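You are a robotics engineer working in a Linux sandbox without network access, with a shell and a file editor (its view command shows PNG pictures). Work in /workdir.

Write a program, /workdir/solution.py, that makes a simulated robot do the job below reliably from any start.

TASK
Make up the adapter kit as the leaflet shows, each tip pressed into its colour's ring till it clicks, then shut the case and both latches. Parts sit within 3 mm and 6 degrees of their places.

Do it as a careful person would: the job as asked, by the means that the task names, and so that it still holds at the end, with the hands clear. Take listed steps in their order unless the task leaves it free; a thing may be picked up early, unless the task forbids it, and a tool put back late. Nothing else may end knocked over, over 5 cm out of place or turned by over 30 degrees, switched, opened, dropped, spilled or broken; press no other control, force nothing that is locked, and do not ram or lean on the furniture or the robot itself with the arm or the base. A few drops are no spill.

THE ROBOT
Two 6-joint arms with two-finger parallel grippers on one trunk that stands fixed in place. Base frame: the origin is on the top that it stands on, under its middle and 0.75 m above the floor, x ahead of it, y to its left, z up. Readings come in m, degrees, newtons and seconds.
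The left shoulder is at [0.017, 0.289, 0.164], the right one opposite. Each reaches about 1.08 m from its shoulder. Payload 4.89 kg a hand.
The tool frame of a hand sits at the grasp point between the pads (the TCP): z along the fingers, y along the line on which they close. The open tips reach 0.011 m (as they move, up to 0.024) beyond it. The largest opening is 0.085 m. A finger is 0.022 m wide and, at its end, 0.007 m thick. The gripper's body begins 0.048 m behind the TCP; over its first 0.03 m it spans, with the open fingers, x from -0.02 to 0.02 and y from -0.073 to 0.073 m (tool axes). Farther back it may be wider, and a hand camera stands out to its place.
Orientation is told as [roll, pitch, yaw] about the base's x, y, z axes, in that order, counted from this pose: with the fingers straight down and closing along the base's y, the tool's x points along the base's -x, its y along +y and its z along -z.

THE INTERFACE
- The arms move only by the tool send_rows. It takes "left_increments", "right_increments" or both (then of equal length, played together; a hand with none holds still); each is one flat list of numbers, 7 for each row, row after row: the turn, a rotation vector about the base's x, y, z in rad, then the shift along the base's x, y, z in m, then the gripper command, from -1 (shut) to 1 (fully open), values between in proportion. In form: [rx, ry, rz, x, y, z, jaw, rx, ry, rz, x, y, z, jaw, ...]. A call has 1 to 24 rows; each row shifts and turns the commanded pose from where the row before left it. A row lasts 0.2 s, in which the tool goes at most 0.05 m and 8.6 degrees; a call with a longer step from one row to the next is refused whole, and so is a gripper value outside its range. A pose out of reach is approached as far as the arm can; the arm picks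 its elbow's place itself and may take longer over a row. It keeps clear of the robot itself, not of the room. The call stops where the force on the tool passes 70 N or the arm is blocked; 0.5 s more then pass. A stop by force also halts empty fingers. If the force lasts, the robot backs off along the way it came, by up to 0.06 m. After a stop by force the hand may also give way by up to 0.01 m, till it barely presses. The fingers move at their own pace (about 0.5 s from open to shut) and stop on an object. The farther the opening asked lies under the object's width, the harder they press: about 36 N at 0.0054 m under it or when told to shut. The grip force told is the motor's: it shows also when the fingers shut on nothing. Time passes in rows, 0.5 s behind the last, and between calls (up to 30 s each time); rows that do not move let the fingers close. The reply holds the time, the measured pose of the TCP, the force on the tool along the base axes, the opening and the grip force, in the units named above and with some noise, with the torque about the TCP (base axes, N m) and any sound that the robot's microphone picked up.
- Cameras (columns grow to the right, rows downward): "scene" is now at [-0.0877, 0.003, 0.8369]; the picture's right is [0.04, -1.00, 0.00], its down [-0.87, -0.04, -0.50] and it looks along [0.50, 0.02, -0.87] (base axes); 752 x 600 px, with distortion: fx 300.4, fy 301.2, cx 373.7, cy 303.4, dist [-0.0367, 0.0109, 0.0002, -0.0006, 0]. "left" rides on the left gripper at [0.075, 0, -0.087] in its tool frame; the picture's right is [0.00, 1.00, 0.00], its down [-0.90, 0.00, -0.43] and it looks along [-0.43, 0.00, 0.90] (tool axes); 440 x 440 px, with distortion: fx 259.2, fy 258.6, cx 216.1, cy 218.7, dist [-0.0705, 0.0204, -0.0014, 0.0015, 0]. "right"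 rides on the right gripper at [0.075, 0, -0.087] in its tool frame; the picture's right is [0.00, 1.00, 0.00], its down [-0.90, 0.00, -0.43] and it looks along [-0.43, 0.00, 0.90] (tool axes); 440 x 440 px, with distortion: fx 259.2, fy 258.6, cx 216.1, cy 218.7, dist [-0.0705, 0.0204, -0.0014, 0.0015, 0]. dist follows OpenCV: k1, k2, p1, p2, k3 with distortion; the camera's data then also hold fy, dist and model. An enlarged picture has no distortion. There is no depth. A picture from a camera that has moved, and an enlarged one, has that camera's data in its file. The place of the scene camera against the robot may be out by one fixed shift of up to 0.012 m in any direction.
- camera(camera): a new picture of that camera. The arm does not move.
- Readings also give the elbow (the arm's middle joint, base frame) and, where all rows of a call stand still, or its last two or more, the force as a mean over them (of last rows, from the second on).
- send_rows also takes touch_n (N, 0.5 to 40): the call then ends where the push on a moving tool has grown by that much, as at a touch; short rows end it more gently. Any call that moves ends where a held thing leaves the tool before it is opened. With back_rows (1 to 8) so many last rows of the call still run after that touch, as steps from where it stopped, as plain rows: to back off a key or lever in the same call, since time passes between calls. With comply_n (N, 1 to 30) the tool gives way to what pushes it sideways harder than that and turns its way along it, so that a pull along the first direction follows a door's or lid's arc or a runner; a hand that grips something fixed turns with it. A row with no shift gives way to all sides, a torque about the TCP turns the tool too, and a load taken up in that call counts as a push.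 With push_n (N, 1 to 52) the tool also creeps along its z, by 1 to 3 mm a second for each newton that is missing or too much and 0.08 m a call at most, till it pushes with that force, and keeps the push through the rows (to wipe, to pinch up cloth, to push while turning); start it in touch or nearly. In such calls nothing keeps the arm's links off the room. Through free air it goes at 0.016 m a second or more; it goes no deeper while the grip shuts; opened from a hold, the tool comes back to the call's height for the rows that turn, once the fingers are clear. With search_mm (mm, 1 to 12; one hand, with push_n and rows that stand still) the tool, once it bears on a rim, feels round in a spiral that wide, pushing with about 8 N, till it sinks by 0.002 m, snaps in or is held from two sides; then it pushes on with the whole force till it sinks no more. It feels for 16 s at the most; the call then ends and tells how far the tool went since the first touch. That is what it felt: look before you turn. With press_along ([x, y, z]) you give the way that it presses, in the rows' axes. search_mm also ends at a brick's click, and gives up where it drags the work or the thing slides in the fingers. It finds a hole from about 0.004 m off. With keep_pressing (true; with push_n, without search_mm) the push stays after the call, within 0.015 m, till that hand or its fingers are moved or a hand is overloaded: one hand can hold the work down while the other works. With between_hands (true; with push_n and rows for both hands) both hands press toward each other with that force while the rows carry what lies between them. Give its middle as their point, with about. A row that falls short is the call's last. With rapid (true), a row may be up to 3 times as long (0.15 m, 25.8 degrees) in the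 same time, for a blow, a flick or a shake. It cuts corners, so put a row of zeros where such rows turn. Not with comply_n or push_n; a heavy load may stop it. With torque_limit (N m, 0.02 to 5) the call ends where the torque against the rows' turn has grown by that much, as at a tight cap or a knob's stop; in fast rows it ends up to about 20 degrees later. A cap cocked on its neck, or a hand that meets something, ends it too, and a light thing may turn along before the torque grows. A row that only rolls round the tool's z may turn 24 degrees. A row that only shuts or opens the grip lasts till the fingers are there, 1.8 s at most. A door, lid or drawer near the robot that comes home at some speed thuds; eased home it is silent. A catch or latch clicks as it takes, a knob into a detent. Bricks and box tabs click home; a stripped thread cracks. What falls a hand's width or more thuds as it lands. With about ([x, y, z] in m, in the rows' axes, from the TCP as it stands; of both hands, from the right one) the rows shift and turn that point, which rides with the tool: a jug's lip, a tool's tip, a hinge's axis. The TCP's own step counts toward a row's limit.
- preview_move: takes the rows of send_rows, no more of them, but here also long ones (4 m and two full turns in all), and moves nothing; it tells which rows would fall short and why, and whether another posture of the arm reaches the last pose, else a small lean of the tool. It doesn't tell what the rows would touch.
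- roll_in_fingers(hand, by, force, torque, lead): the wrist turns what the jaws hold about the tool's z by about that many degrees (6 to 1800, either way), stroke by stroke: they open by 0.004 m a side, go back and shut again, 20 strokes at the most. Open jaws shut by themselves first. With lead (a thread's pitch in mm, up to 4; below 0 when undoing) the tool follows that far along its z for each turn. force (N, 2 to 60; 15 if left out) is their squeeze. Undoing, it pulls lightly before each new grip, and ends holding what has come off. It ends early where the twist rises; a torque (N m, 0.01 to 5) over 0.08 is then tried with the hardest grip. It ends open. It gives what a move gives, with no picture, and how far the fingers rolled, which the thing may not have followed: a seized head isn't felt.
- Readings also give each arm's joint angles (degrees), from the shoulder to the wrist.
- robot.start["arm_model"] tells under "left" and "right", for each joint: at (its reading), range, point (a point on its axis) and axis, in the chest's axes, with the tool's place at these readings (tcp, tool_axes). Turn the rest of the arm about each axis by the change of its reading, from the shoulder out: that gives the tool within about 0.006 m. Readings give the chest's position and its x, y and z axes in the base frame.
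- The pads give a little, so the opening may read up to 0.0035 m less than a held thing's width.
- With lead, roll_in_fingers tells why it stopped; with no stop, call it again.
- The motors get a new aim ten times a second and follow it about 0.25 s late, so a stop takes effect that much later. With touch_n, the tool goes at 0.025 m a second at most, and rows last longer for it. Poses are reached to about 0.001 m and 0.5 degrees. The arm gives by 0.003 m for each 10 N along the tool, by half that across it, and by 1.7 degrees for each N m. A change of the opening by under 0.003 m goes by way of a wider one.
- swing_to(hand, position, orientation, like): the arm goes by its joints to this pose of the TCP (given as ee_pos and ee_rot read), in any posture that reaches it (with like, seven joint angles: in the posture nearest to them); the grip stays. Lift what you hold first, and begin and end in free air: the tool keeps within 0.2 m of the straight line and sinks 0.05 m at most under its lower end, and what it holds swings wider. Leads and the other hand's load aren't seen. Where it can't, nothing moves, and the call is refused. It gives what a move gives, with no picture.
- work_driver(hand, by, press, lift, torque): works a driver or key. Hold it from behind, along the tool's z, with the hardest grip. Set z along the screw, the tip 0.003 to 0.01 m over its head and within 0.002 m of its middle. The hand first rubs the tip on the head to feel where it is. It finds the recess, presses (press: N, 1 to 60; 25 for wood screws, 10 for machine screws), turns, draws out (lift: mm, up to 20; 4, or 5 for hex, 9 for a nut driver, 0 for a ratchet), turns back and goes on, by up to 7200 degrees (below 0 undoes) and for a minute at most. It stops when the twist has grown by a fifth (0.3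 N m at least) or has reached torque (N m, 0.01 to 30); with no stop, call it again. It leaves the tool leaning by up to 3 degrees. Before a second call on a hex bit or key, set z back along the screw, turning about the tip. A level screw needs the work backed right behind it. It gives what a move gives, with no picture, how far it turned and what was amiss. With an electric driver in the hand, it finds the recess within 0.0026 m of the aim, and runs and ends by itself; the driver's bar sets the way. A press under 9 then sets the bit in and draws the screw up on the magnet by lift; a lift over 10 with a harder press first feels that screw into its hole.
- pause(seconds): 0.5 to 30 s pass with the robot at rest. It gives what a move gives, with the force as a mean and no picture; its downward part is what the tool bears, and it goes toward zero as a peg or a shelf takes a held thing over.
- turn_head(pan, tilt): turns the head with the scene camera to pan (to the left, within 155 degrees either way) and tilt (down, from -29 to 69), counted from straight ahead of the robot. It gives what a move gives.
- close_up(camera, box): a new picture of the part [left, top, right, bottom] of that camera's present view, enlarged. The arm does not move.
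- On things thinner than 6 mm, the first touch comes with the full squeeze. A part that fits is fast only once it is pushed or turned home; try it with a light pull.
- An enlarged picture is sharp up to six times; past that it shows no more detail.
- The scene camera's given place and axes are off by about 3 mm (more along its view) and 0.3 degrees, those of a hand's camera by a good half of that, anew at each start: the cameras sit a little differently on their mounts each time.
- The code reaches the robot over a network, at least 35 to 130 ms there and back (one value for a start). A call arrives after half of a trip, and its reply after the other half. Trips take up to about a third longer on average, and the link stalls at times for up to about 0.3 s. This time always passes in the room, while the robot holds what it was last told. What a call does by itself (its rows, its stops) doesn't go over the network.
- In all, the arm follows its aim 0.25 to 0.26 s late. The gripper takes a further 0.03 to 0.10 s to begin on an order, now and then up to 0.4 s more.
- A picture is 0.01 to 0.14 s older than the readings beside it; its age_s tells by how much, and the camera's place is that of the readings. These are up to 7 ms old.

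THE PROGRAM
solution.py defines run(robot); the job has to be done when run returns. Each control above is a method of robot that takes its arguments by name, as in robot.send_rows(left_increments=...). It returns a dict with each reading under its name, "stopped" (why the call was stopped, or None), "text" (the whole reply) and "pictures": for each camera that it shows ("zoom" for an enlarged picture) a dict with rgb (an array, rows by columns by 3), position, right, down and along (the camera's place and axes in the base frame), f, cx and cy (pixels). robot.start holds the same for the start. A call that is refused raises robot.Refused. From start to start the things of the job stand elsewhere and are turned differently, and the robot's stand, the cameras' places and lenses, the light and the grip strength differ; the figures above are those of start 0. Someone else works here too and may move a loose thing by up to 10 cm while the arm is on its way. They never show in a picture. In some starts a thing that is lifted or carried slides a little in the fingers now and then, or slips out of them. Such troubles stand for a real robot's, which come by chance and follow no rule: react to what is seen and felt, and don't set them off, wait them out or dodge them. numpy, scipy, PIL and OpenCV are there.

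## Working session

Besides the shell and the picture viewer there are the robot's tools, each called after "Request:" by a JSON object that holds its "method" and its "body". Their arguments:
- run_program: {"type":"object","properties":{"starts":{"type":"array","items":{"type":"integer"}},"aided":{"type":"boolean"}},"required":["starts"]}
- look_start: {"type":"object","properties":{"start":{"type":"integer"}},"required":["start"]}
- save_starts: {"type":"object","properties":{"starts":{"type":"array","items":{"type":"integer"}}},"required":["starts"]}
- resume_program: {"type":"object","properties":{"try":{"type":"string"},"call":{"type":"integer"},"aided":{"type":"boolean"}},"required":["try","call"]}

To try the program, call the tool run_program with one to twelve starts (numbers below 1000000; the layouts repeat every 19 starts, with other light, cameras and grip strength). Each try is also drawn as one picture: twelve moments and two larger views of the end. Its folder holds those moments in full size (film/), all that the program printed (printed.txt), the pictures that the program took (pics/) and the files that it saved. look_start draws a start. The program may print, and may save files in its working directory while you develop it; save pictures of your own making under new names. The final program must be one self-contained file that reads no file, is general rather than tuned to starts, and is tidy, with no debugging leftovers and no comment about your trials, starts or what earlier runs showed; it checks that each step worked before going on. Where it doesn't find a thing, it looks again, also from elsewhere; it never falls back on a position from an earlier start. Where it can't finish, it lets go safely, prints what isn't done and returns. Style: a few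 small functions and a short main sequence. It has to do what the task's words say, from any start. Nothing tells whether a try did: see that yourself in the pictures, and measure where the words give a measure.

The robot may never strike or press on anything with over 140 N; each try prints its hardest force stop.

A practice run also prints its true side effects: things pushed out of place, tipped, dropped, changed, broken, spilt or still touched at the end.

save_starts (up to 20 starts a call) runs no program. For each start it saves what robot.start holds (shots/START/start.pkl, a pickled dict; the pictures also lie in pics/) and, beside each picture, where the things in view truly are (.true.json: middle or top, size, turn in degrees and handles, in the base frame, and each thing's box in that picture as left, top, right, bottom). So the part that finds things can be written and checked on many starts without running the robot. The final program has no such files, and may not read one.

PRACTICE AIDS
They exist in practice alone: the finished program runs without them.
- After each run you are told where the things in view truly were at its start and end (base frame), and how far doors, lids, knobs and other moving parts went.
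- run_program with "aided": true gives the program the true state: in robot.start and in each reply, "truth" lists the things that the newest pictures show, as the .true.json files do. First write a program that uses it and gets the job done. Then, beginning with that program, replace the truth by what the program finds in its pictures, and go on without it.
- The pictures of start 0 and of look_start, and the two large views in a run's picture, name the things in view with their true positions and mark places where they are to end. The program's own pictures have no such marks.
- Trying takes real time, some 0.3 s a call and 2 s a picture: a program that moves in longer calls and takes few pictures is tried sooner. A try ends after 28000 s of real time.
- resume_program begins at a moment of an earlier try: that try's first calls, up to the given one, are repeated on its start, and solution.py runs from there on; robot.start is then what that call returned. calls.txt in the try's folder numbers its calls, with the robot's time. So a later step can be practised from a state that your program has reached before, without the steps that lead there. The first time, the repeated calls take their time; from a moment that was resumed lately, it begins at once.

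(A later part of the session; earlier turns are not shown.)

```bash
cd /workdir/dev; cat src/30_vision.py src/32_fit.py src/34_find.py
```

```text
# ---------------------------------------------------------------- pictures

def camera_pose(picture):
    T = shift(*picture["position"])
    T[:3, :3] = np.transpose([picture["right"], picture["down"], picture["along"]])
    return T


class View:
    """A picture without distortion, and the camera that took it."""

    def __init__(self, rgb, pose, f, centre, covers=(), white=None):
        self.rgb, self.pose, self.f, self.centre = np.float32(rgb), pose, f, np.array(centre)
        self.covers = list(covers)  # boxes that were in the way then
        self.white = white  # the foam's colour in this camera
        self.apart, self.bright, self.blurred, self.likes = None, None, {}, {}

    @property
    def eye(self):
        return self.pose[:3, 3]

    @property
    def middle(self):
        return np.array(self.rgb.shape[1::-1]) / 2

    def project(self, points):
        seen = (np.asarray(points) - self.eye) @ self.pose[:3, :3]
        return self.f * seen[..., :2] / np.maximum(seen[..., 2:], 0.01) + self.centre

    def ray(self, pixels):
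        way = (pixels - self.centre) / self.f @ self.pose[:3, :2].T + self.pose[:3, 2]
        return way / np.linalg.norm(way, axis=-1, keepdims=True)

    def at_height(self, pixels, z):
        way = self.ray(pixels)
        return self.eye + way * (z - self.eye[2]) / np.minimum(way[..., 2:], -0.05)

    def inside(self, pixels, border=2):
        return ((pixels > border) & (pixels < np.array(self.rgb.shape[1::-1]) - 1 - border)).all(-1)

    def pixel_size(self, point):
        return (point - self.eye) @ self.pose[:3, 2] / self.f

    def smoothed(self, step):
        """The picture in a logarithmic scale, smooth enough to be sampled every so many pixels."""
        level = int(round(2 * np.log2(step)))
        if level not in self.blurred:
            self.blurred[level] = cv2.GaussianBlur(np.log(self.rgb + 25), (0, 0), 0.3 + 0.5 * 2 ** (level / 2))
        return self.blurred[level]

    def sample(self, pixels, image=None):
        image = self.rgb if image is None else image
        return cv2.remap(image, np.float32(pixels), None, cv2.INTER_LINEAR, borderMode=cv2.BORDER_REPLICATE)

    def at(self, points):
        return self.sample(self.project(points)[None])[0]


class Camera:
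    """Takes enlarged pictures, and knows how it truly sits on its mount."""

    def __init__(self, robot, name):
        self.robot, self.name, self.offset, self.error, self.white = robot, name, np.zeros(3), np.eye(4), None
        picture = robot.camera(camera=name)["pictures"][name]
        self.whole = View(picture["rgb"], camera_pose(picture), picture["f"], (picture["cx"], picture["cy"]))

    def shoot(self, pose, points, covers=()):
        """A picture that holds these points, with the camera at this pose."""
        self.whole.pose = pose
        pixels, size = self.whole.project(points), np.array(self.whole.rgb.shape[1::-1])
        span = size * np.clip((np.ptp(pixels, axis=0) / size).max(), 1 / 6, 1)
        corner = np.clip((pixels.min(0) + pixels.max(0) - span) / 2, 0, size - span)
        part = [int(v) for v in np.r_[corner, corner + span].round()]
        picture = self.robot.close_up(camera=self.name, box=part)["pictures"]["zoom"]
        return View(picture["rgb"], shift(*-self.offset) @ camera_pose(picture) @ self.error, picture["f"],
                    (picture["cx"] - 0.5, picture["cy"] - 0.5), covers, self.white)


# ---------------------------------------------------------------- fitting shapes to pictures

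def outline(shape, pose, view, pitch, covers=()):
    """Points on the visible outlines of a shape, their normals in the picture, and their pieces' numbers."""
    points, normals, owners = [], [], []
    for number, piece in enumerate(shape.pieces):
        pixels = view.project(apply(pose, piece))
        order = cv2.convexHull(np.float32(pixels), returnPoints=False)[:, 0]
        order = np.r_[order, order[0]]
        sides = np.diff(pixels[order], axis=0)
        lengths = np.linalg.norm(sides, axis=1) + 1e-9
        ends = np.cumsum(lengths)
        along = np.arange(0.5, ends[-1] * view.pixel_size(pose[:3, 3]) / pitch) * pitch / view.pixel_size(pose[:3, 3])
        side = np.minimum(np.searchsorted(ends, along), len(ends) - 1)
        back = ((ends[side] - along) / lengths[side])[:, None]
        points.append(piece[order[side]] * back + piece[order[side + 1]] * (1 - back))
        normals.append((sides / lengths[:, None])[side, ::-1] * [1, -1])
        owners.append(np.full(len(side), number))
    points, normals, owners = np.vstack(points), np.vstack(normals), np.concatenate(owners)
    placed = apply(pose, points)
    seen = view.inside(view.project(placed)) & ~hidden(view.eye, placed, view.covers + list(covers))
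    seen &= ~shape.hides(apply(inverse(pose), view.eye), points)
    return points[seen], normals[seen], owners[seen]


def nearest_edges(view, pixels, normals, reach):
    """For each pixel, how far along its normal the likeliest edge lies, and how clear that edge is."""
    step = max(reach / 10, 0.7)
    offsets = np.arange(-13, 14) * step
    image = view.smoothed(step)
    colours = view.sample(pixels[:, None] + normals[:, None] * offsets[:, None], image)
    across = view.sample(pixels[:, None] + normals[:, None] * offsets[:, None]
                         + (normals[:, ::-1] * [1, -1] * 2 * step)[:, None], image) - colours
    slope = np.linalg.norm(colours[:, 2:] - colours[:, :-2], axis=2)
    slope = np.maximum(slope - 0.7 * np.linalg.norm(across, axis=2)[:, 1:-1], 0)
    before, here, after = slope[:, :-2], slope[:, 1:-1], slope[:, 2:]
    liking = np.sqrt(here) * (here >= before) * (here > after) * np.exp(-(offsets[2:-2] / reach) ** 2)
    rows, best = np.arange(len(pixels)), liking.argmax(1)
    before, here, after = before[rows, best], here[rows, best], after[rows, best]
    finer = np.clip((after - before) / (2 * (2 * here - before - after) + 1e-9), -0.5, 0.5)
    return offsets[2:-2][best] + finer * step, here ** 2 / (here ** 2 + 0.06 ** 2) * (liking[rows, best] > 0)


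def fit(shape, views, poses, spread, reaches, covers=()):
    """Bring the shape's outlines onto the edges in the views.

    poses(v) gives its pose in each view for the unknowns v, which are expected within their spread.
    Returns v, and for each view the share of the outline that lies on an edge.
    """
    v, spread = np.zeros(len(spread)), np.array(spread)
    pitch = max(np.linalg.norm(np.ptp(shape.points, axis=0)) / 70, 0.8 * MM)
    for reach in reaches:
        marks = []
        for view, pose in zip(views, poses(v)):
            points, normals, _ = outline(shape, pose, view, pitch, covers)
            size = view.pixel_size(pose[:3, 3])
            pixels, span = view.project(apply(pose, points)), max(reach * MM / size, 2.0)
            offsets, clear = nearest_edges(view, pixels, normals, span) if len(points) else (np.zeros(0),) * 2
            marks.append((points, normals, pixels + normals * offsets[:, None], clear, span / 3))

        def misses(u):
            return [((view.project(apply(pose, points)) - edges) * normals).sum(1) / tolerance
                    for view, pose, (points, normals, edges, _, tolerance) in zip(views, poses(u), marks)]

        start = np.concatenate(misses(v))
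        slopes = np.transpose([(np.concatenate(misses(v + 0.01 * d)) - start) * 100 for d in np.diag(spread)])
        clear, move = np.concatenate([mark[3] for mark in marks]), np.zeros(len(v))
        for width in (9, 3, 1, 1):
            weights = 0.1 * clear / (1 + (start + slopes @ move) ** 2 / width) ** 2
            move = -np.linalg.solve((slopes.T * weights) @ slopes + np.eye(len(v)),
                                    (slopes.T * weights) @ start + v / spread)
        v = v + move * spread
    return v, [(mark[3] * np.exp(-miss ** 2 / 2)).sum() / (len(miss) + 5) for mark, miss in zip(marks, misses(v))]


FLAT = (0.02, 0.02, 1e-6, 1e-6, 1e-6, 0.2)  # it lies flat at a known height
FREE = (0.02, 0.02, 0.02, 0.4, 0.4, 0.4)


def refine(shape, pose, views, spread=FREE, reaches=(3, 2, 1.3, 0.8, 0.6), covers=()):
    """The pose near the given one that suits the views best, and how well it suits each."""
    v, shares = fit(shape, views, lambda u: [changed(pose, u)] * len(views), spread, reaches, covers)
    return changed(pose, v), shares


# ---------------------------------------------------------------- recognising things

def likeness(view, paint):
    """How much each pixel looks like this paint, from 0 to 1. "grey" is any grey, "white" is more so if bright."""
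    if paint not in view.likes:
        view.likes[paint] = compare(view, paint)
    return view.likes[paint]


def compare(view, paint):
    if view.apart is None:
        blur = max(0.4 * MM / view.pixel_size(view.at_height(view.middle, 0)), 0.8)
        rgb = cv2.GaussianBlur(view.rgb, (0, 0), blur) / np.float32(view.white) + 0.01
        hue, view.bright = rgb / rgb.sum(2, keepdims=True), rgb.max(2)
        view.apart = {name: np.linalg.norm(hue - np.float32(colour) / sum(colour), axis=2)
                      for name, colour in PAINT.items() if name != "black"}
    own = {"black": ["white"], "grey": ["white"], "wood": ["wood", "shade"]}.get(paint, [paint])
    near = np.min([view.apart[name] for name in own], axis=0)
    other = np.min([image for name, image in view.apart.items() if name not in own], axis=0)
    like = ramp(other / (near + other + 1e-6), 0.35, 0.7)
    if paint == "black":
        return ramp(near, 0.2, 0.1) * ramp(view.bright, 0.7, 0.45)
    if paint == "white":
        return like * (0.55 * ramp(view.bright, 0.3, 0.6) + 0.45 * ramp(view.bright, 1.0, 1.5))
    return like


def ramp(values, zero, one):
    return np.clip((values - zero) / (one - zero), 0, 1)


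def silhouette(view, solids, grow=0.0):
    """Where these convex point sets show in the view."""
    mask = np.zeros(view.rgb.shape[:2], np.uint8)
    for points in solids:
        if view.pixel_size(points).min() * view.f < 0.01:  # it reaches behind the camera
            continue
        hull = cv2.convexHull(np.int32(view.project(points).clip(-9999, 9999).round()))
        cv2.fillConvexPoly(mask, hull, 1)
        if grow:
            cv2.polylines(mask, [hull], True, 1, int(2 * grow / view.pixel_size(points[0])) + 1)
    return mask > 0


def match(view, image, drawing, z, pitch, yaws, border=0):
    """The score and pose of the best place in the image for a drawing of something flat at height z."""
    corners = np.array([view.at_height(2 * view.middle * c, z) for c in ((0, 0), (1, 0), (1, 1), (0, 1))])
    centre = view.at_height(view.middle, z)
    corners = centre + (corners - centre).clip(-0.6, 0.6)
    image = cv2.GaussianBlur(np.float32(image), (0, 0), pitch / view.pixel_size(centre) / 2)
    square, found = np.float32([[0, 0], [20, 0], [20, 20], [0, 20]]), []
    for yaw in yaws:
        turned, half = apply(turn("z", -yaw), corners), (np.array(drawing.shape[1::-1]) - 1) / 2
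        frame = turn("z", yaw) @ shift(*turned.min(0) - np.r_[half * pitch / 2, 0])
        size = np.maximum(np.ptp(turned, axis=0)[:2] / pitch + half, 2 * half + 1).astype(int)
        near = apply(inverse(frame), centre)[:2] / pitch + square
        warp = cv2.getPerspectiveTransform(np.float32(view.project(apply(frame, np.c_[near * pitch, [0] * 4]))), np.float32(near))
        top = cv2.warpPerspective(image, warp, tuple(size), borderValue=border)
        _, score, _, at = cv2.minMaxLoc(cv2.matchTemplate(top, drawing, cv2.TM_CCORR))
        found.append((score, frame @ shift(*(at + half) * pitch)))
    return max(found, key=lambda f: f[0])


def patch(length, width, pitch, moat=3, band=6):
    """A drawing that scores 1 on a rectangle of this size (mm) with nothing like it around."""
    reach = [int((side / 2 + moat + band) * MM / pitch) for side in (width, length)]
    y, x = np.mgrid[-reach[0]:reach[0] + 1, -reach[1]:reach[1] + 1] * pitch / MM
    out = np.maximum(abs(x) - length / 2, abs(y) - width / 2)
    return np.float32((out <= 0) / (out <= 0).sum() - 2 * (out > moat) / (out > moat).sum())


def find_case(view, yaws=range(0, 360, 4)):
    """The case's pose, with its origin on the table under the middle of the rings, and how well it fits."""
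    y, x = np.mgrid[-5:6, -45:46] * 3.0
    drawing = np.zeros((11, 91, 3), np.float32)
    for colour, middle in RINGS.items():
        disc, rim = np.hypot(x - middle, y) < 9.5, abs(np.hypot(x - middle, y) - 13) < 2
        drawing += (disc / disc.sum() - rim / rim.sum())[..., None] * np.log(np.add(PAINT[colour], 0.3) / 1.3)
    _, pose = match(view, np.log(view.rgb + 25), drawing, FOAM * MM, 3 * MM, yaws, (4.5,) * 3)
    pose, (share,) = refine(RING_ROW, shift(z=-FOAM * MM) @ pose, [view], FLAT, (6, 4, 2.5, 1.5, 1))
    return pose, share


def find_shut_case(view, near):
    """The same for the case with its lid down."""
    starts = [shift(x, y) @ near for x, y in itertools.product((-0.012, 0, 0.012), repeat=2)]
    fits = [refine(SHUT_CASE, start, [view], FLAT, (8, 5, 3, 2, 1.3)) for start in starts]
    pose, (share,) = max(fits, key=lambda f: f[1])
    return pose, share


def foam_colour(view, case):
    between = [[x + 13, y, FOAM] for x in list(RINGS.values())[:-1] for y in (-8, 8)]
    return np.median(view.at(apply(case, np.array(between) * MM)), axis=0)


def crossing(views, pixels):
    """The point nearest to the rays through these pixels, and how far it is from them."""
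    across = [np.eye(3) - np.outer(way, way) for way in (v.ray(p) for v, p in zip(views, pixels))]
    point = np.linalg.solve(sum(across), sum(a @ v.eye for a, v in zip(across, views)))
    return point, max(np.linalg.norm(a @ (point - v.eye)) for a, v in zip(across, views))


def guesses(shape, views, masks, near, turns):
    """For each turn, the pose at which the shape covers the masks best; the best ones first."""
    pitch = np.linalg.norm(np.ptp(shape.points, axis=0)) / 36
    small = []
    for view, mask in zip(views, masks):
        scale = view.pixel_size(near) / pitch
        image = cv2.resize(np.float32(mask), None, fx=scale, fy=scale, interpolation=cv2.INTER_AREA)
        small.append(View(np.pad(image, 20), view.pose, view.f * scale, (view.centre + 0.5) * scale + 19.5))
    found = []
    for rotation in turns:
        pose, pixels, scores = shift(*near) @ rotation, [], []
        for view in small:
            origin = view.project(near)
            stencil = View(np.zeros((51, 51)), view.pose, view.f, view.centre - origin + 25)
            inner = silhouette(stencil, [apply(pose, piece) for piece in shape.pieces if np.ptp(piece, axis=0).min() > 7 * MM])
            outer = ndimage.binary_dilation(inner, iterations=3) & ~inner
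            response = cv2.filter2D(view.rgb, -1, inner / inner.sum() - 0.7 * outer / outer.sum())
            y, x = np.indices(response.shape)
            _, score, _, at = cv2.minMaxLoc(response - (np.hypot(x - origin[0], y - origin[1]) * pitch / 0.05) ** 4)
            pixels.append(np.array(at))
            scores.append(score)
        point, miss = crossing(small, pixels)
        found.append((np.mean(scores) - 10 * miss, shift(*point) @ rotation))
    return sorted(found, key=lambda f: -f[0])


def rests(name):
    """The turns in which a part may be met, as far as its outline tells them apart."""
    if name in TIPS:
        return [np.eye(4)] + [turn("z", yaw) @ turn("y", tilt) for tilt in (50, 90) for yaw in range(0, 360, 24)]
    if name in HEADS:
        leans = [(0, 0)] + [(way, tilt) for tilt, step in ((26, 45), (55, 30), (85, 30)) for way in range(0, 360, step)]
        return [turn("z", way) @ turn("y", tilt) @ turn("z", spin) for way, tilt in leans for spin in range(0, 90, 22)]
    return [turn("z", yaw) for yaw in range(0, 360 if name == "car plug" else 180, 10)]


def paint_of(name):
    return name if name in TIPS else "black" if name == "car plug" else "white"


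def filled(shape, pose, view, image):
    """The mean of the image over the shape's body."""
    inside = silhouette(view, [apply(pose, shape.pieces[0])])
    return image[inside].sum() / (inside.sum() + 1)


def rate(name, pose, views, covers):
    """How well the views bear out that this part is at this pose, from 0 to 1."""
    shape, hits = SHAPES[name], np.zeros((2, 2))
    for view in views:
        points, normals, owners = outline(shape, pose, view, 0.5 * MM, covers)
        if len(points):
            size = view.pixel_size(pose[:3, 3])
            offsets, clear = nearest_edges(view, view.project(apply(pose, points)), normals, max(0.7 * MM / size, 2))
            found = clear * np.exp(-(offsets * size / (0.45 * MM)) ** 2)
            hits += [[found[part].sum(), part.sum()] for part in (owners == 0, owners > 0)]
    edges = hits[:, 0] / (hits[:, 1] + 30)
    colour = np.mean([filled(shape, pose, view, likeness(view, paint_of(name))) for view in views])
    sunk = ramp(apply(pose, shape.points)[:, 2].min(), -4 * MM, -1.5 * MM)
    sunk *= ramp(distances(pose[None, :3, 3], covers)[0], -2 * MM, MM) if covers and name in TIPS else 1
    return edges[:len(shape.pieces)].mean() * min(colour / 0.35, 1) * sunk


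def flats(shape, pose, within, boxes):
    """Poses near the given one in which the shape lies flat on the table, or on or in one of the boxes."""
    floors = [(frame[2, 3] + half[2], (abs(apply(inverse(frame), pose[:3, 3])) - half)[:2].max())
              for frame, half in boxes if half[:2].min() > 0.05 and frame[2, 2] > 0.99]
    tops = [top for top, outside in floors if outside < 0.008] + [0] * all(outside > -0.008 for _, outside in floors)
    levels = np.array(tops + [top - 11 * MM for top in tops if top > 0.017])
    axis = np.abs(pose[2, :3]).argmax()
    up = np.sign(pose[2, axis]) * pose[:3, axis]
    if np.ptp(shape.points[:, 0]) < 15 * MM and axis != 2:  # a tip lies on any side
        up = np.array([0, 0, 1]) - pose[2, 2] * pose[:3, 2]
    axle, angle = np.cross(up, [0, 0, 1]) + 1e-12, angle_between(up, [0, 0, 1])
    pose = changed(pose, np.r_[0, 0, 0, axle / np.linalg.norm(axle) * np.radians(angle)])
    rises = levels - apply(pose, shape.points)[:, 2].min()
    return [shift(z=rise) @ pose for rise in rises if abs(rise) < within * MM and angle < 3 * within]


Fit = collections.namedtuple("Fit", "score name pose spread")


def best(fits, count):
    return sorted(fits, key=lambda f: -f.score)[:count]


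def recognise(names, views, near, covers=()):
    """The best fit to two or more views of one of these like parts near this pose, and its lead over other readings."""
    name = names[0]
    shape, masks = HEAD_BODY if name in HEADS else SHAPES[name], [likeness(view, paint_of(name)) for view in views]

    def attempt(name, start, spread, reaches=(3, 2, 1.3, 0.8)):
        pose, shares = refine(SHAPES.get(name, shape), start, views, spread, reaches, covers)
        score = rate(name, pose, views, covers) if name else np.mean(shares)
        return Fit(score * (1.1 if spread is FLAT else 1), name, pose, spread)

    def variants(starts):
        if name not in HEADS:
            ends = [np.eye(4)] + [turn("y", 180)] * (name in TIPS)
            return [attempt(name, pose @ T, spread, (4, 3, 2, 1.3, 0.8)) for pose, spread in starts for T in ends]
        bodies = best([attempt(None, *start, (4, 3, 2, 1.3, 0.8)) for start in starts], 3)
        turns = [turn("x", flip) @ turn("z", spin) for flip in (0, 180) for spin in (0, 90, 180, 270)]
        return [attempt(head, body.pose @ T, body.spread) for body in bodies for T in turns for head in names
                if (head in ("UK", "AU") or T[:2, 0].sum() > 0)
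                and apply(body.pose @ T, SHAPES[head].points)[:, 2].min() > -6 * MM]

    guessed = [near] + [pose for _, pose in guesses(shape, views, masks, near[:3, 3], rests(name))]
    level = [near] + [pose for pose in guessed[1:] if abs(pose[2, :3]).max() > 0.99]
    fits, chance = [], np.random.default_rng(len(views))
    jolts = np.repeat([np.ptp(shape.points, axis=0).max() / 30, 0.07], 3)
    for k in range(3):
        fits += variants([(pose, FREE) for pose in guessed[7 * k:7 * k + 7]]
                         + [(flat, FLAT) for pose in level[3 * k:3 * k + 3] for flat in flats(shape, pose, 7, covers)])
        for _ in range(3):
            fits += [attempt(f.name, changed(f.pose, chance.normal(size=6) * np.minimum(f.spread, jolts)), f.spread)
                     for f in best(fits, 3)]
        if not 0.2 < best(fits + [Fit(0, name, near, FREE)], 1)[0].score / TYPICAL[kind(name)] < 0.88:
            break
    for f in best(fits, 1):
        lying = [attempt(f.name, flat, FLAT, (2, 1.3, 0.8, 0.6)) for flat in flats(SHAPES[f.name], f.pose, 2.5, covers)]
        fits += [g._replace(score=max(g.score, f.score + 0.001)) for g in best(lying, 1) if g.score > 0.75 * f.score]
    top, *others = best(fits + [Fit(0, name, near, FREE)] * 2, len(fits) + 2)
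    rivals = [f.score for f in others if f.name != top.name or misfit(top.name, f.pose, top.pose)[1] > 45]
    return top, top.score - max(rivals, default=0)
```

```bash
cd /workdir/dev; cat src/36_survey.py src/40_motion.py src/50_world.py
```

```text
# ---------------------------------------------------------------- surveying the table

def overview(camera):
    """The table as the scene camera sees it, laid together from enlarged pictures and seen from above."""
    eye, pitch = camera.whole.eye, 0.7 * MM
    rows, columns = np.mgrid[:int(0.58 / pitch), :int(1.16 / pitch)]
    ground = np.stack([0.66 - rows * pitch, 0.58 - columns * pitch, 0 * rows], -1)
    view = View(0 * ground, shift(*eye) @ turn("z", 90) @ DOWN, eye[2] / pitch, np.array([0.58 - eye[1], 0.66 - eye[0]]) / pitch)
    tiles = [camera.shoot(camera.whole.pose, prism(rectangle(0.3, 0.39, x, y), 0, 0))
             for x in (0.21, 0.5) for y in (-0.385, 0, 0.385)]
    for border, tile in itertools.product((-6, 0), tiles):
        pixels = tile.project(ground)
        inside = tile.inside(pixels, border)
        view.rgb[inside] = tile.sample(pixels)[inside]
    return view


def case_boxes(case, lid):
    """The case's lower half with its latches, and the five sides of its lid."""
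    hinge = case @ shift(0, 0.1665, 0.022) @ turn("x", -lid)
    return ([box((-143, 143), (-31, 163), (0, FOAM), case), box((-145, 145), (159, 172), (0, 27), case),
             box((-145, 145), (-33, -28), (0, 22), case)]
            + [box((s * 140, s * 145), (-33, 163), (0, 22), case) for s in (-1, 1)]
            + [box((x - 17, x + 17), (-69, -31), (0, 20), case) for x in (-80, 80)],
            [box((-146, 146), (-199, 0), (38, 43), hinge)]
            + [box((-146, 146), y, (0, 43), hinge) for y in ((-8, 0), (-203, -194))]
            + [box((s * 140, s * 146), (-199, 0), (0, 43), hinge) for s in (-1, 1)])


def find_stands(view, case):
    """The poses of the board and of the tray."""
    lower, lid = case_boxes(case, 108)
    poses = []
    for shape, paint in ((BOARD, "board"), (TRAY, "grey")):
        like = likeness(view, paint) * ramp(view.bright, 0.3, 0.5)
        like[silhouette(view, corners(lid))] = 0.3
        like[silhouette(view, corners(lower))] = 0
        length, width, _ = np.ptp(shape.points, axis=0) / MM
        top = shape.points[:, 2].max()
        _, pose = match(view, like, patch(length, width, 5 * MM, 5, 20), top, 5 * MM, range(0, 180, 4))
        starts = [shift(x, y, -top) @ pose @ turn("z", spin) for spin in range(0, 360, 90)
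                  for x, y in itertools.product((-0.012, 0, 0.012), repeat=2)]
        fits = [refine(shape, start, [view], FLAT, (8, 5, 3, 2, 1.3, 1), lid) for start in starts]
        poses.append(max(fits, key=lambda f: f[1])[0])
    return poses


def stand_boxes(board, tray):
    rim = [((-111, 111), (s * 81, s * 86)) for s in (-1, 1)] + [((s * 106, s * 111), (-86, 86)) for s in (-1, 1)]
    return ([box((-115.5, 115.5), (-103, 103), (0, 16), board), box((-108, 108), (-83, 83), (0, 4), tray)]
            + [box(x, y, (0, 12.5), tray) for x, y in rim])


def blank(view):
    """Paint the parked arms, and the floor beyond the table's right end, as bare table. Returns that end's y."""
    spheres = np.vstack([TRUNK[:4]] + [arm_spheres(side, PARKED)[1] for side in SIDES])
    arms = silhouette(view, [ball(s[:3], s[3] + 0.012) for s in spheres if s[2] < 0.6])
    arms[int(view.project([0.108, 0, 0])[1]):] = True
    floor = np.logical_and.accumulate((likeness(view, "wood") < 0.5).mean(0)[::-1] > 0.85)[::-1]
    view.rgb[arms | floor] = view.white * PAINT["wood"]
    view.apart, view.blurred, view.likes = None, {}, {}
    return view.at_height(np.array([np.sum(~floor), 0]), 0)[1]


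def find_clutter(view, boxes):
    """A coarse view that holds the distances from any clutter, and from such as is big enough to be tall."""
    def patches(mask, radius):
        disc = np.hypot(*np.mgrid[-radius:radius + 1, -radius:radius + 1]) < radius + 0.5
        core = ndimage.binary_opening(np.pad(mask, 20, "edge"), disc)[20:-20, 20:-20]
        return ndimage.binary_dilation(core, iterations=radius // 2, mask=mask)

    strange = cv2.blur(np.minimum(view.apart["wood"], view.apart["shade"]).clip(0, 0.11), (9, 9)) > 0.062
    strange = (strange & ~silhouette(view, corners(boxes), 5 * MM))[::6, ::6]
    strange = patches(strange, 8) | patches(strange & (view.apart["white"][::6, ::6] > 0.15), 3)
    strange[0, 0], size = True, 6 * view.pixel_size(np.zeros(3))
    _, labels, stats, _ = cv2.connectedComponentsWithStats(np.uint8(strange))
    big = strange & ((stats[:, 1] == 0) | (stats[:, 2:4].max(1) * size > 0.16))[labels]
    signed = [ndimage.distance_transform_edt(~mask) - ndimage.distance_transform_edt(mask) for mask in (strange, big)]
    return View(np.dstack(signed) * size, view.pose, view.f / 6, view.centre / 6)


def spot(view, name, free):
    """The score and rough pose of the likeliest place of a part, among the pixels that are free."""
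    like = likeness(view, {"lead": "blue", "brick": "grey"}.get(name, paint_of(name))) * free
    if name in TIPS:
        return match(view, like, patch(18, 10, MM, 4, 6), 19 * MM, MM, range(0, 180, 30))
    if name in HEADS:
        return match(view, like, patch(38, 34, 2 * MM, 8, 6), 19 * MM, 2 * MM, range(0, 90, 30))
    if name == "car plug":
        return match(view, like, patch(60, 24, 2 * MM, 5, 6), 16 * MM, 2 * MM, range(0, 180, 10))
    if name == "lead":  # by its blue tie
        score, pose = match(view, like, patch(9, 32, MM, 2, 5), 23 * MM, MM, range(0, 180, 15))
        return score, shift(z=-8 * MM) @ pose
    size = view.pixel_size(view.at_height(view.middle, 0))  # the brick, by its plain top with edges all round
    edges = ramp(ndimage.gaussian_gradient_magnitude(np.log(view.bright + 0.1), MM / size) * MM / size, 0.008, 0.03)
    top, rim = patch(98, 34, 2 * MM, 3, 4).clip(0), patch(98, 34, 2 * MM, 3, 4).clip(None, 0) / -2
    image = np.dstack([like * ramp(view.bright, 0.4, 0.8), edges * free])
    score, pose = match(view, image, np.dstack([top, rim - top]), 30 * MM, 2 * MM, range(0, 180, 5))
    return score - 0.9, shift(z=-13 * MM) @ pose


# ---------------------------------------------------------------- moving the arms

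class Arm:
    def __init__(self, robot, side, world):
        self.robot, self.side, self.world = robot, side, world
        self.read(robot.start)
        self.aim, self.jaw, self.held, self.heard = self.pose, self.opening, None, ""
        self.camera = Camera(robot, side)
        self.camera.offset = self.camera.whole.eye - apply(self.pose, LENS)
        self.lens = inverse(self.pose) @ shift(*-self.camera.offset) @ self.camera.whole.pose

    def read(self, reply):
        self.pose = shift(*reply[self.side + "_ee_pos"])
        self.pose[:3, :3] = Rotation.from_euler("xyz", reply[self.side + "_ee_rot"], degrees=True).as_matrix()
        self.pose = self.pose @ DOWN
        self.opening, self.force = reply[self.side + "_opening"], np.array(reply[self.side + "_wrist_force"])
        joints = arm_joints(self.side, self.pose, slack=12)
        self.joints = self.joints if joints is None else joints

    def play(self, poses, **options):
        """Go through the poses, one row each; False if the arm did not get to the last."""
        self.heard = ""
        for first in range(0, len(poses), 24):
            part = poses[first:first + 24]
            steps = [change(a, b) for a, b in zip([self.aim] + part, part)]
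            rows = [float(x) for v in steps for x in (*v[3:], *v[:3], np.clip(self.jaw / 0.0425 - 1, -1, 1))]
            reply = self.robot.send_rows(**{self.side + "_increments": rows}, **options)
            self.read(reply)
            self.heard += "".join(line for line in reply["text"].splitlines() if "heard" in line)
            if reply["stopped"] or gap(self.pose, part[-1])[0] > 6 * MM:
                self.aim = self.pose
                if "left the tool" in str(reply["stopped"]) and not options:  # no reason to stay half way
                    return self.play(poses[np.argmin([np.dot(gap(self.pose, T), (160, 1)) for T in poses]):])
                return False
            self.aim = changed(part[-1], 0.3 * np.any(steps) * change(part[-1], self.pose))  # most of a miss is chance
        return True

    def line(self, goal, step=0.04, **options):
        distance, angle = gap(self.aim, goal)
        count = int(max(distance / step, angle / 8)) + 1
        way = change(self.aim, goal)
        return self.play([changed(self.aim, way * (k + 1) / count) for k in range(count)], **options)

    def lower(self, goal, force, slow=8, beyond=0):
        """Come down on the goal, slowly for the last mm, till something is touched. Returns the height left."""
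        self.line(above(goal, 0.035))
        heights = np.r_[np.arange(30, slow, -5), np.linspace(slow, -beyond, int((slow + beyond) / 1.5) + 1)]
        self.play([above(goal, height * MM) for height in heights], touch_n=force)
        return self.pose[2, 3] - goal[2, 3]

    def rise(self):
        self.line(above(self.aim), step=0.02)

    def grip(self, opening):
        self.jaw = opening
        self.play([self.aim])

    def holds(self):
        if self.held and self.opening < 2 * MM:
            self.held = None
        return bool(self.held)

    def load(self):
        """Spheres for the fingertips and for what they hold, in the tool's frame."""
        ends = beads([0, -self.jaw / 2, 0.01], [0, self.jaw / 2, 0.01], 0.018)
        if not self.held:
            return ends
        points = apply(self.held.pose, skin(SHAPES[self.held.name].bounds, 0.03))
        return np.vstack([ends, np.c_[points, np.full(len(points), 0.004)]])

    def slack(self, joints, other, boxes, load=None):
        """How much more room than it needs the arm has in this posture; with a load, also its gripper."""
        T, upper, fore, wrist, gripper = arm_spheres(self.side, joints)
        hand = np.vstack([wrist, gripper])
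        free = np.vstack([fore, wrist] if load is None else [fore, hand, carried(T, load)])
        every = np.vstack([upper, fore, hand])
        return min(min(spacing(hand, upper) - 0.036, spacing(every, other) - 0.038) + self.world.daring,
                   spacing(every, TRUNK) - 0.012,
                   (self.world.room(free[:, :3], boxes) - free[:, 3]).min() - 0.015,
                   (distances(upper[-16:, :3], boxes) - upper[-16:, 3]).min() - 0.02)

    def other(self, parked=False):
        """Spheres for the other arm."""
        arm = next(a for a in self.world.arms if a is not self)
        return np.vstack(arm_spheres(arm.side, PARKED if parked else arm.joints)[1:])

    def between(self, a, b):
        """Postures from a to b that are one row apart."""
        poses = [arm_frames(self.side, q)[0] for q in np.linspace(a, b, 9)]
        widest = max(max(d / 0.044, angle / 7.6) for d, angle in map(gap, poses, poses[1:]))
        return list(np.linspace(a, b, int(8 * widest) + 2)[1:])

    def route(self, goal):
        """The shortest clear way to the goal posture, by way of raised ones if need be."""
        around = self.other(), self.world.boxes(), self.load()
        raised = [arm_joints(self.side, shift(-near, 0, rise) @ arm_frames(self.side, q)[0] @ shift(z=-back))
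                  for q in (self.joints, goal) for near, rise, back in DETOURS]
        stops = [self.joints, goal, PARKED, np.r_[PARKED[:5], goal[5]]] + [q for q in raised if q is not None]
        ends = [min(self.slack(q, *around) - 0.002, 0) for q in stops[:2]] + [0] * len(stops)

        @functools.lru_cache(None)
        def spare(i, j):
            return min(self.slack(q, *around) for q in self.between(stops[i], stops[j])) - min(ends[i], ends[j])

        ways = [(0, *middle, 1) for n in range(4) for middle in itertools.permutations(range(2, len(stops)), n)]
        ways.sort(key=lambda way: sum(effort(stops[i], stops[j]) for i, j in zip(way, way[1:])))
        for least, way in itertools.product((0, -0.012), ways):
            if all(spare(i, j) >= least for i, j in zip(way, way[1:])):
                return [q for i, j in zip(way, way[1:]) for q in self.between(stops[i], stops[j])]
        raise Trouble("no clear way for the %s arm" % self.side)

    def travel(self, goal):
        """Go to a posture through free air, with the other arm out of the way."""
        for arm in self.world.arms:
            if arm is not self and goal is not PARKED:
                arm.park()
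        if not self.play([arm_frames(self.side, q)[0] for q in self.route(goal)]):
            raise Trouble("the %s arm was stopped on its way" % self.side)

    def park(self):
        if effort(self.joints, PARKED) > 5:
            self.travel(PARKED)

    def shoot(self, points):
        covers = [(self.pose @ frame, half + MM) for frame, half in finger_boxes(self.opening)]
        return self.camera.shoot(self.pose @ self.lens, points, covers)

    def viewpoint(self, points, earlier=(), away=0.1):
        """The cost and posture of a good look at the points, from another side than the earlier views."""
        middle, other, boxes, options = points.mean(0), self.other(parked=True), self.world.boxes(), []
        tall = [b for b in boxes if b[0][2, 3] > 0.06]
        around = [b for b in boxes if distances(middle[None], [b])[0] > 0.005]
        for yaw, (pitch, roll), more in itertools.product(range(0, 360, 30), LEANS, (0, 0.06, 0.14)):
            T = shift(*middle) @ turn("z", yaw) @ turn("y", pitch) @ turn("x", roll) @ DOWN @ shift(z=-away - more)
            joints, eye = arm_joints(self.side, T), (T @ self.lens)[:3, 3]
            if joints is not None:
                apart = min([angle_between(eye - middle, view.eye - middle) for view in earlier], default=90)
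                steep = angle_between(eye - middle, [0, 0, 1])
                cost = effort(self.joints, joints) + 12 * max(38 - apart, 0) + 1500 * more + 4 * max(steep - 30, 0)
                options.append((cost, joints, eye))
        choice = np.inf, None
        for cost, joints, eye in sorted(options, key=lambda o: o[0]):
            if cost < choice[0] and hidden(eye, points, tall).mean() < 0.15:
                slack = self.slack(joints, other, boxes, self.load())
                cost += 6000 * max(0.015 - slack, 0) + 300 * hidden(eye, middle[None] + [0, 0, 0.005], around).mean()
                if slack > 0 and cost < choice[0]:
                    choice = cost, joints
        return choice


HOVER = 0.06
DETOURS = [(0, 0.05, 0), (0, 0.12, 0), (0, 0.25, 0), (0.07, 0.08, 0), (0, 0.03, 0.1)]
LEANS = [(0, 0), (20, 0), (-15, 0), (0, 22), (0, -22), (42, 0), (20, 35), (20, -35)]


def above(tool, height=HOVER):
    """The pose from which the open fingers come down around a part."""
    up = np.array([0, 0, 1]) - tool[2, 1] * tool[:3, 1]
    return shift(*height * up / np.linalg.norm(up)) @ tool


def effort(a, b):
    return np.linalg.norm((a - b) * [1.5, 1.5, 1.2, 0.7, 0.7, 0.4])


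# ---------------------------------------------------------------- what is where

class World:
    """What is known of the table and of the things on it."""

    def __init__(self, robot):
        self.arms, self.camera = [Arm(robot, side, self) for side in SIDES], Camera(robot, "scene")
        self.parts, self.shut, self.stands, self.lid = {}, [], [], 108
        self.case, self.scene, self.clutter, self.end = None, None, None, None
        self.failures, self.daring = [], 0  # tool poses that did not work; how much of the safety margins to give up

    @property
    def packed(self):
        return [name for name, pose in self.parts.items() if alike(name, pose, self.case @ seat(name), 2.5, 5)]

    def boxes(self, without=None):
        """Everything on the table but the clutter and what the hands hold; also where unseen parts might be."""
        if self.case is None:
            return [box((100, 750), (-700, 700), (0, 215))]
        lower, lid = case_boxes(self.case, self.lid)
        parts = [b for name, pose in self.parts.items() if name != without for b in SHAPES[name].boxes(pose)]
        return lower + lid + stand_boxes(*self.stands) + parts

    def missing(self):
        return [name for name in ORDER if name not in self.parts and all(
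            not arm.held or arm.held.name != name for arm in self.arms)]

    def from_clutter(self, points):
        """Clutter stands within its outline in the scene picture, and cannot reach out of that."""
        if self.clutter is None:
            return np.ones(len(points))
        foot, sight = self.clutter.at(points * [1, 1, 0]), self.clutter.at(points) * (0.8 - points[:, 2:])
        return np.maximum.reduce([foot, sight, points[:, 2:] - np.array([0.08, 0.3])]).min(1) + self.daring

    def room(self, points, boxes):
        """How far each point is from the table, its ends, its clutter, these boxes and parts not yet found."""
        x, y, z = points.T
        return np.minimum.reduce([distances(points, boxes), self.from_clutter(points),
                                  z - 0.045 * bool(self.missing()), 0.72 - x, 0.72 - abs(y)])

    def look(self, points, earlier=(), arms=None, away=0.1):
        """A hand camera's view of the points, from another side than the earlier views."""
        (_, joints), arm = min(((arm.viewpoint(points, earlier, away), arm) for arm in arms or self.arms),
                               key=lambda option: option[0][0])
        if joints is None:
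            raise Trouble("no place to look from")
        arm.travel(joints)
        return arm.shoot(points)

    def ring_points(self):
        return apply(self.case, prism(rectangle(275, 50), FOAM, FOAM) * MM)

    def look_over(self):
        """Take in the whole table with the scene camera."""
        for arm in self.arms:
            arm.park()
        view = overview(self.camera)
        if self.scene:
            view.pose, view.white = self.scene.pose, self.scene.white
            case, share = find_case(view) if self.lid else find_shut_case(view, self.case)
            if share > 0.3 and gap(case, self.case)[0] > 3 * MM:
                self.move_case(case)
        else:
            self.case, share = find_case(view)
            if share < 0.3:
                raise Trouble("the case is not to be seen")
            view.white = foam_colour(view, self.case)
        self.scene, self.end = view, blank(view)
        self.map_table()

    def move_case(self, case):
        for name in self.packed:
            self.parts[name] = case @ inverse(self.case) @ self.parts[name]
        self.case = case

    def measure_case(self):
        """Find the case again, which may have been moved."""
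        for _ in range(2):
            views = []
            for _ in range(2):
                views.append(self.look(self.ring_points(), views, away=0.13))
            start, _ = find_case(views[0], heading(self.case) + np.arange(-12, 13, 3))
            case, shares = refine(RING_ROW, start, views, FLAT, covers=self.boxes())
            if min(shares) > 0.4:
                return self.move_case(case)
            self.look_over()
        raise Trouble("the case is not to be seen")

    def map_table(self):
        self.stands = find_stands(self.scene, self.case)
        self.clutter = find_clutter(self.scene, self.boxes())

    def calibrate(self):
        """Measure on the row of rings how the cameras truly sit."""
        rough = self.case
        for arm in self.arms:
            views = []
            for _ in range(3):
                views.append(self.look(apply(self.case, prism(rectangle(280, 90), FOAM, FOAM) * MM), views, [arm], 0.15))
            start, _ = find_case(views[0], heading(self.case) + np.arange(-4, 5, 2))

            def poses(v):
                return [view.pose @ inverse(view.pose @ twist(v[6:])) @ changed(start, v[:6]) for view in views]

            v, shares = fit(RING_ROW, views, poses, FLAT + (0.003,) * 6, (6, 4, 3, 2, 1.3, 1, 0.8))
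            if min(shares) < 0.4:
                raise Trouble("the %s camera does not find the rings" % arm.side)
            arm.camera.white = np.mean([foam_colour(view, pose) for view, pose in zip(views, poses(v))], axis=0)
            arm.camera.error, self.case = arm.camera.error @ twist(v[6:]), changed(start, v[:6])
        seen = self.scene.pose = shift(*change(rough, self.case)[:3]) @ self.scene.pose
        v, _ = fit(RING_ROW, [self.scene], lambda u: [seen @ inverse(seen @ twist(u)) @ self.case],
                   (0.008,) * 3 + (0.005,) * 3, (3, 2, 1.3, 1))
        self.scene.pose = seen @ twist(v)
        self.map_table()

    def free(self, view, name, dismissed):
        """For each pixel, how ready one is to believe that it shows this part."""
        size = view.rgb.shape[1::-1]
        ground = view.at_height(np.dstack(np.meshgrid(*[np.linspace(0, n - 1, n // 5) for n in size])), 0)
        apart = self.clutter.sample(self.clutter.project(ground))[..., 0] + 0.045 * (name in ("brick", "lead"))
        free = ramp(apart, 0, 0.005) * ramp(ground[..., 1], 0.56, 0.52) * ramp(ground[..., 1] - self.end, 0, 0.01)
        free = cv2.resize(free, size)
        lower, lid = case_boxes(self.case, self.lid)
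        parts = [apply(pose, piece) for other, pose in self.parts.items() for piece in SHAPES[other].pieces]
        ring = [apply(self.case, RING_ROW.pieces[list(TIPS).index(name)])] if name in TIPS else []
        free[silhouette(view, corners(lower))] *= 0.4
        if paint_of(name) == "white" and kind(name) in ("head", "tip"):
            free[silhouette(view, [apply(self.stands[1], TRAY.points)], 3 * MM)] *= 0.5
        free[silhouette(view, corners(lid + view.covers) + parts + ring + dismissed, 1.5 * MM)] = 0
        return free

    def inspect(self, name, near):
        """Look closely at what may be this part or one like it. Returns the fit, if it is one."""
        names = [head for head in HEADS if head not in self.packed] if name in HEADS else [name]
        views, typical = [], TYPICAL[kind(name)]
        for count in range(1, 6):
            views.append(self.look(around(name, near), views))
            if count > 1:
                found, lead = recognise(names, views, near, self.boxes(without=name))
                if found.score > (1.04 - 0.08 * count) * typical and lead > 0.1 - 0.02 * count:
                    return found
                if found.score > 0.45 * typical:
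                    near = found.pose
                elif count > 2 or found.score < 0.1 * typical:
                    return None

    def shows(self, view, name, spread, within):
        """Whether the view shows the part within so many mm of where it is believed to be."""
        covers = self.boxes(without=name)
        pose, _ = refine(SHAPES[name], self.parts[name], [view], spread, covers=covers)
        return rate(name, pose, [view], covers) > 0.45 * TYPICAL[kind(name)] and alike(name, pose, self.parts[name], within, 5)

    def relocate(self, name):
        """Measure anew where a part is, or count it as missing."""
        found = self.inspect(name, self.parts[name])
        del self.parts[name]
        if found:
            self.parts[found.name] = found.pose

    def searches(self):
        """Views to search in, each with the least score that is worth a closer look."""
        yield self.scene, 0.35
        grid = np.stack(np.meshgrid(np.arange(0.13, 0.52, 0.02), np.arange(-0.49, 0.5, 0.02), [0.015]), -1).reshape(-1, 3)
        lower, lid = case_boxes(self.case, self.lid)
        grid = grid[(self.from_clutter(grid) > 0) & (distances(grid, lower) > 0.005)]
        for points, least in ((grid[hidden(self.scene.eye, grid, lid)], 0.42), (grid, 0.25)):
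            while len(points):
                near = np.linalg.norm(points - points[0], axis=1) < 0.13
                try:
                    yield self.look(np.vstack([points[near], ball(points[near].mean(0), 0.04)]), away=0.16), least
                except Trouble:
                    pass
                points = points[~near]
            yield self.scene, 0.14

    def survey(self, wanted):
        """Search for the parts whose places are not known, till the wanted ones are found."""
        rejected = collections.defaultdict(list)
        for view, least in self.searches():
            for name in self.missing():
                dismissed = rejected[name if name in TIPS else kind(name)]
                for _ in range(5 if name in HEADS else 2):
                    score, near = spot(view, name, self.free(view, name, dismissed))
                    if score < least:
                        break
                    found = self.inspect(name, near)
                    if not found or found.name in self.parts:
                        dismissed.append(ball(near[:3, 3], np.ptp(SHAPES[name].points[:, 1]) / 2 + 0.006))
                    if found:
                        self.parts[found.name] = found.pose
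                    if name in self.parts:
                        break
            if set(wanted) <= set(self.parts):
                break
        self.clutter = find_clutter(self.scene, self.boxes())

    def find_again(self, names):
        """Search the table for parts that have gone, and then their seats, into which they may have fallen."""
        self.look_over()
        self.survey(names)
        for name in set(names) - set(self.parts):
            self.parts[name] = self.case @ seat(name)
            self.relocate(name)
        if set(names) - set(self.parts):
            raise Trouble("not to be seen: " + ", ".join(name for name in names if name not in self.parts))
```

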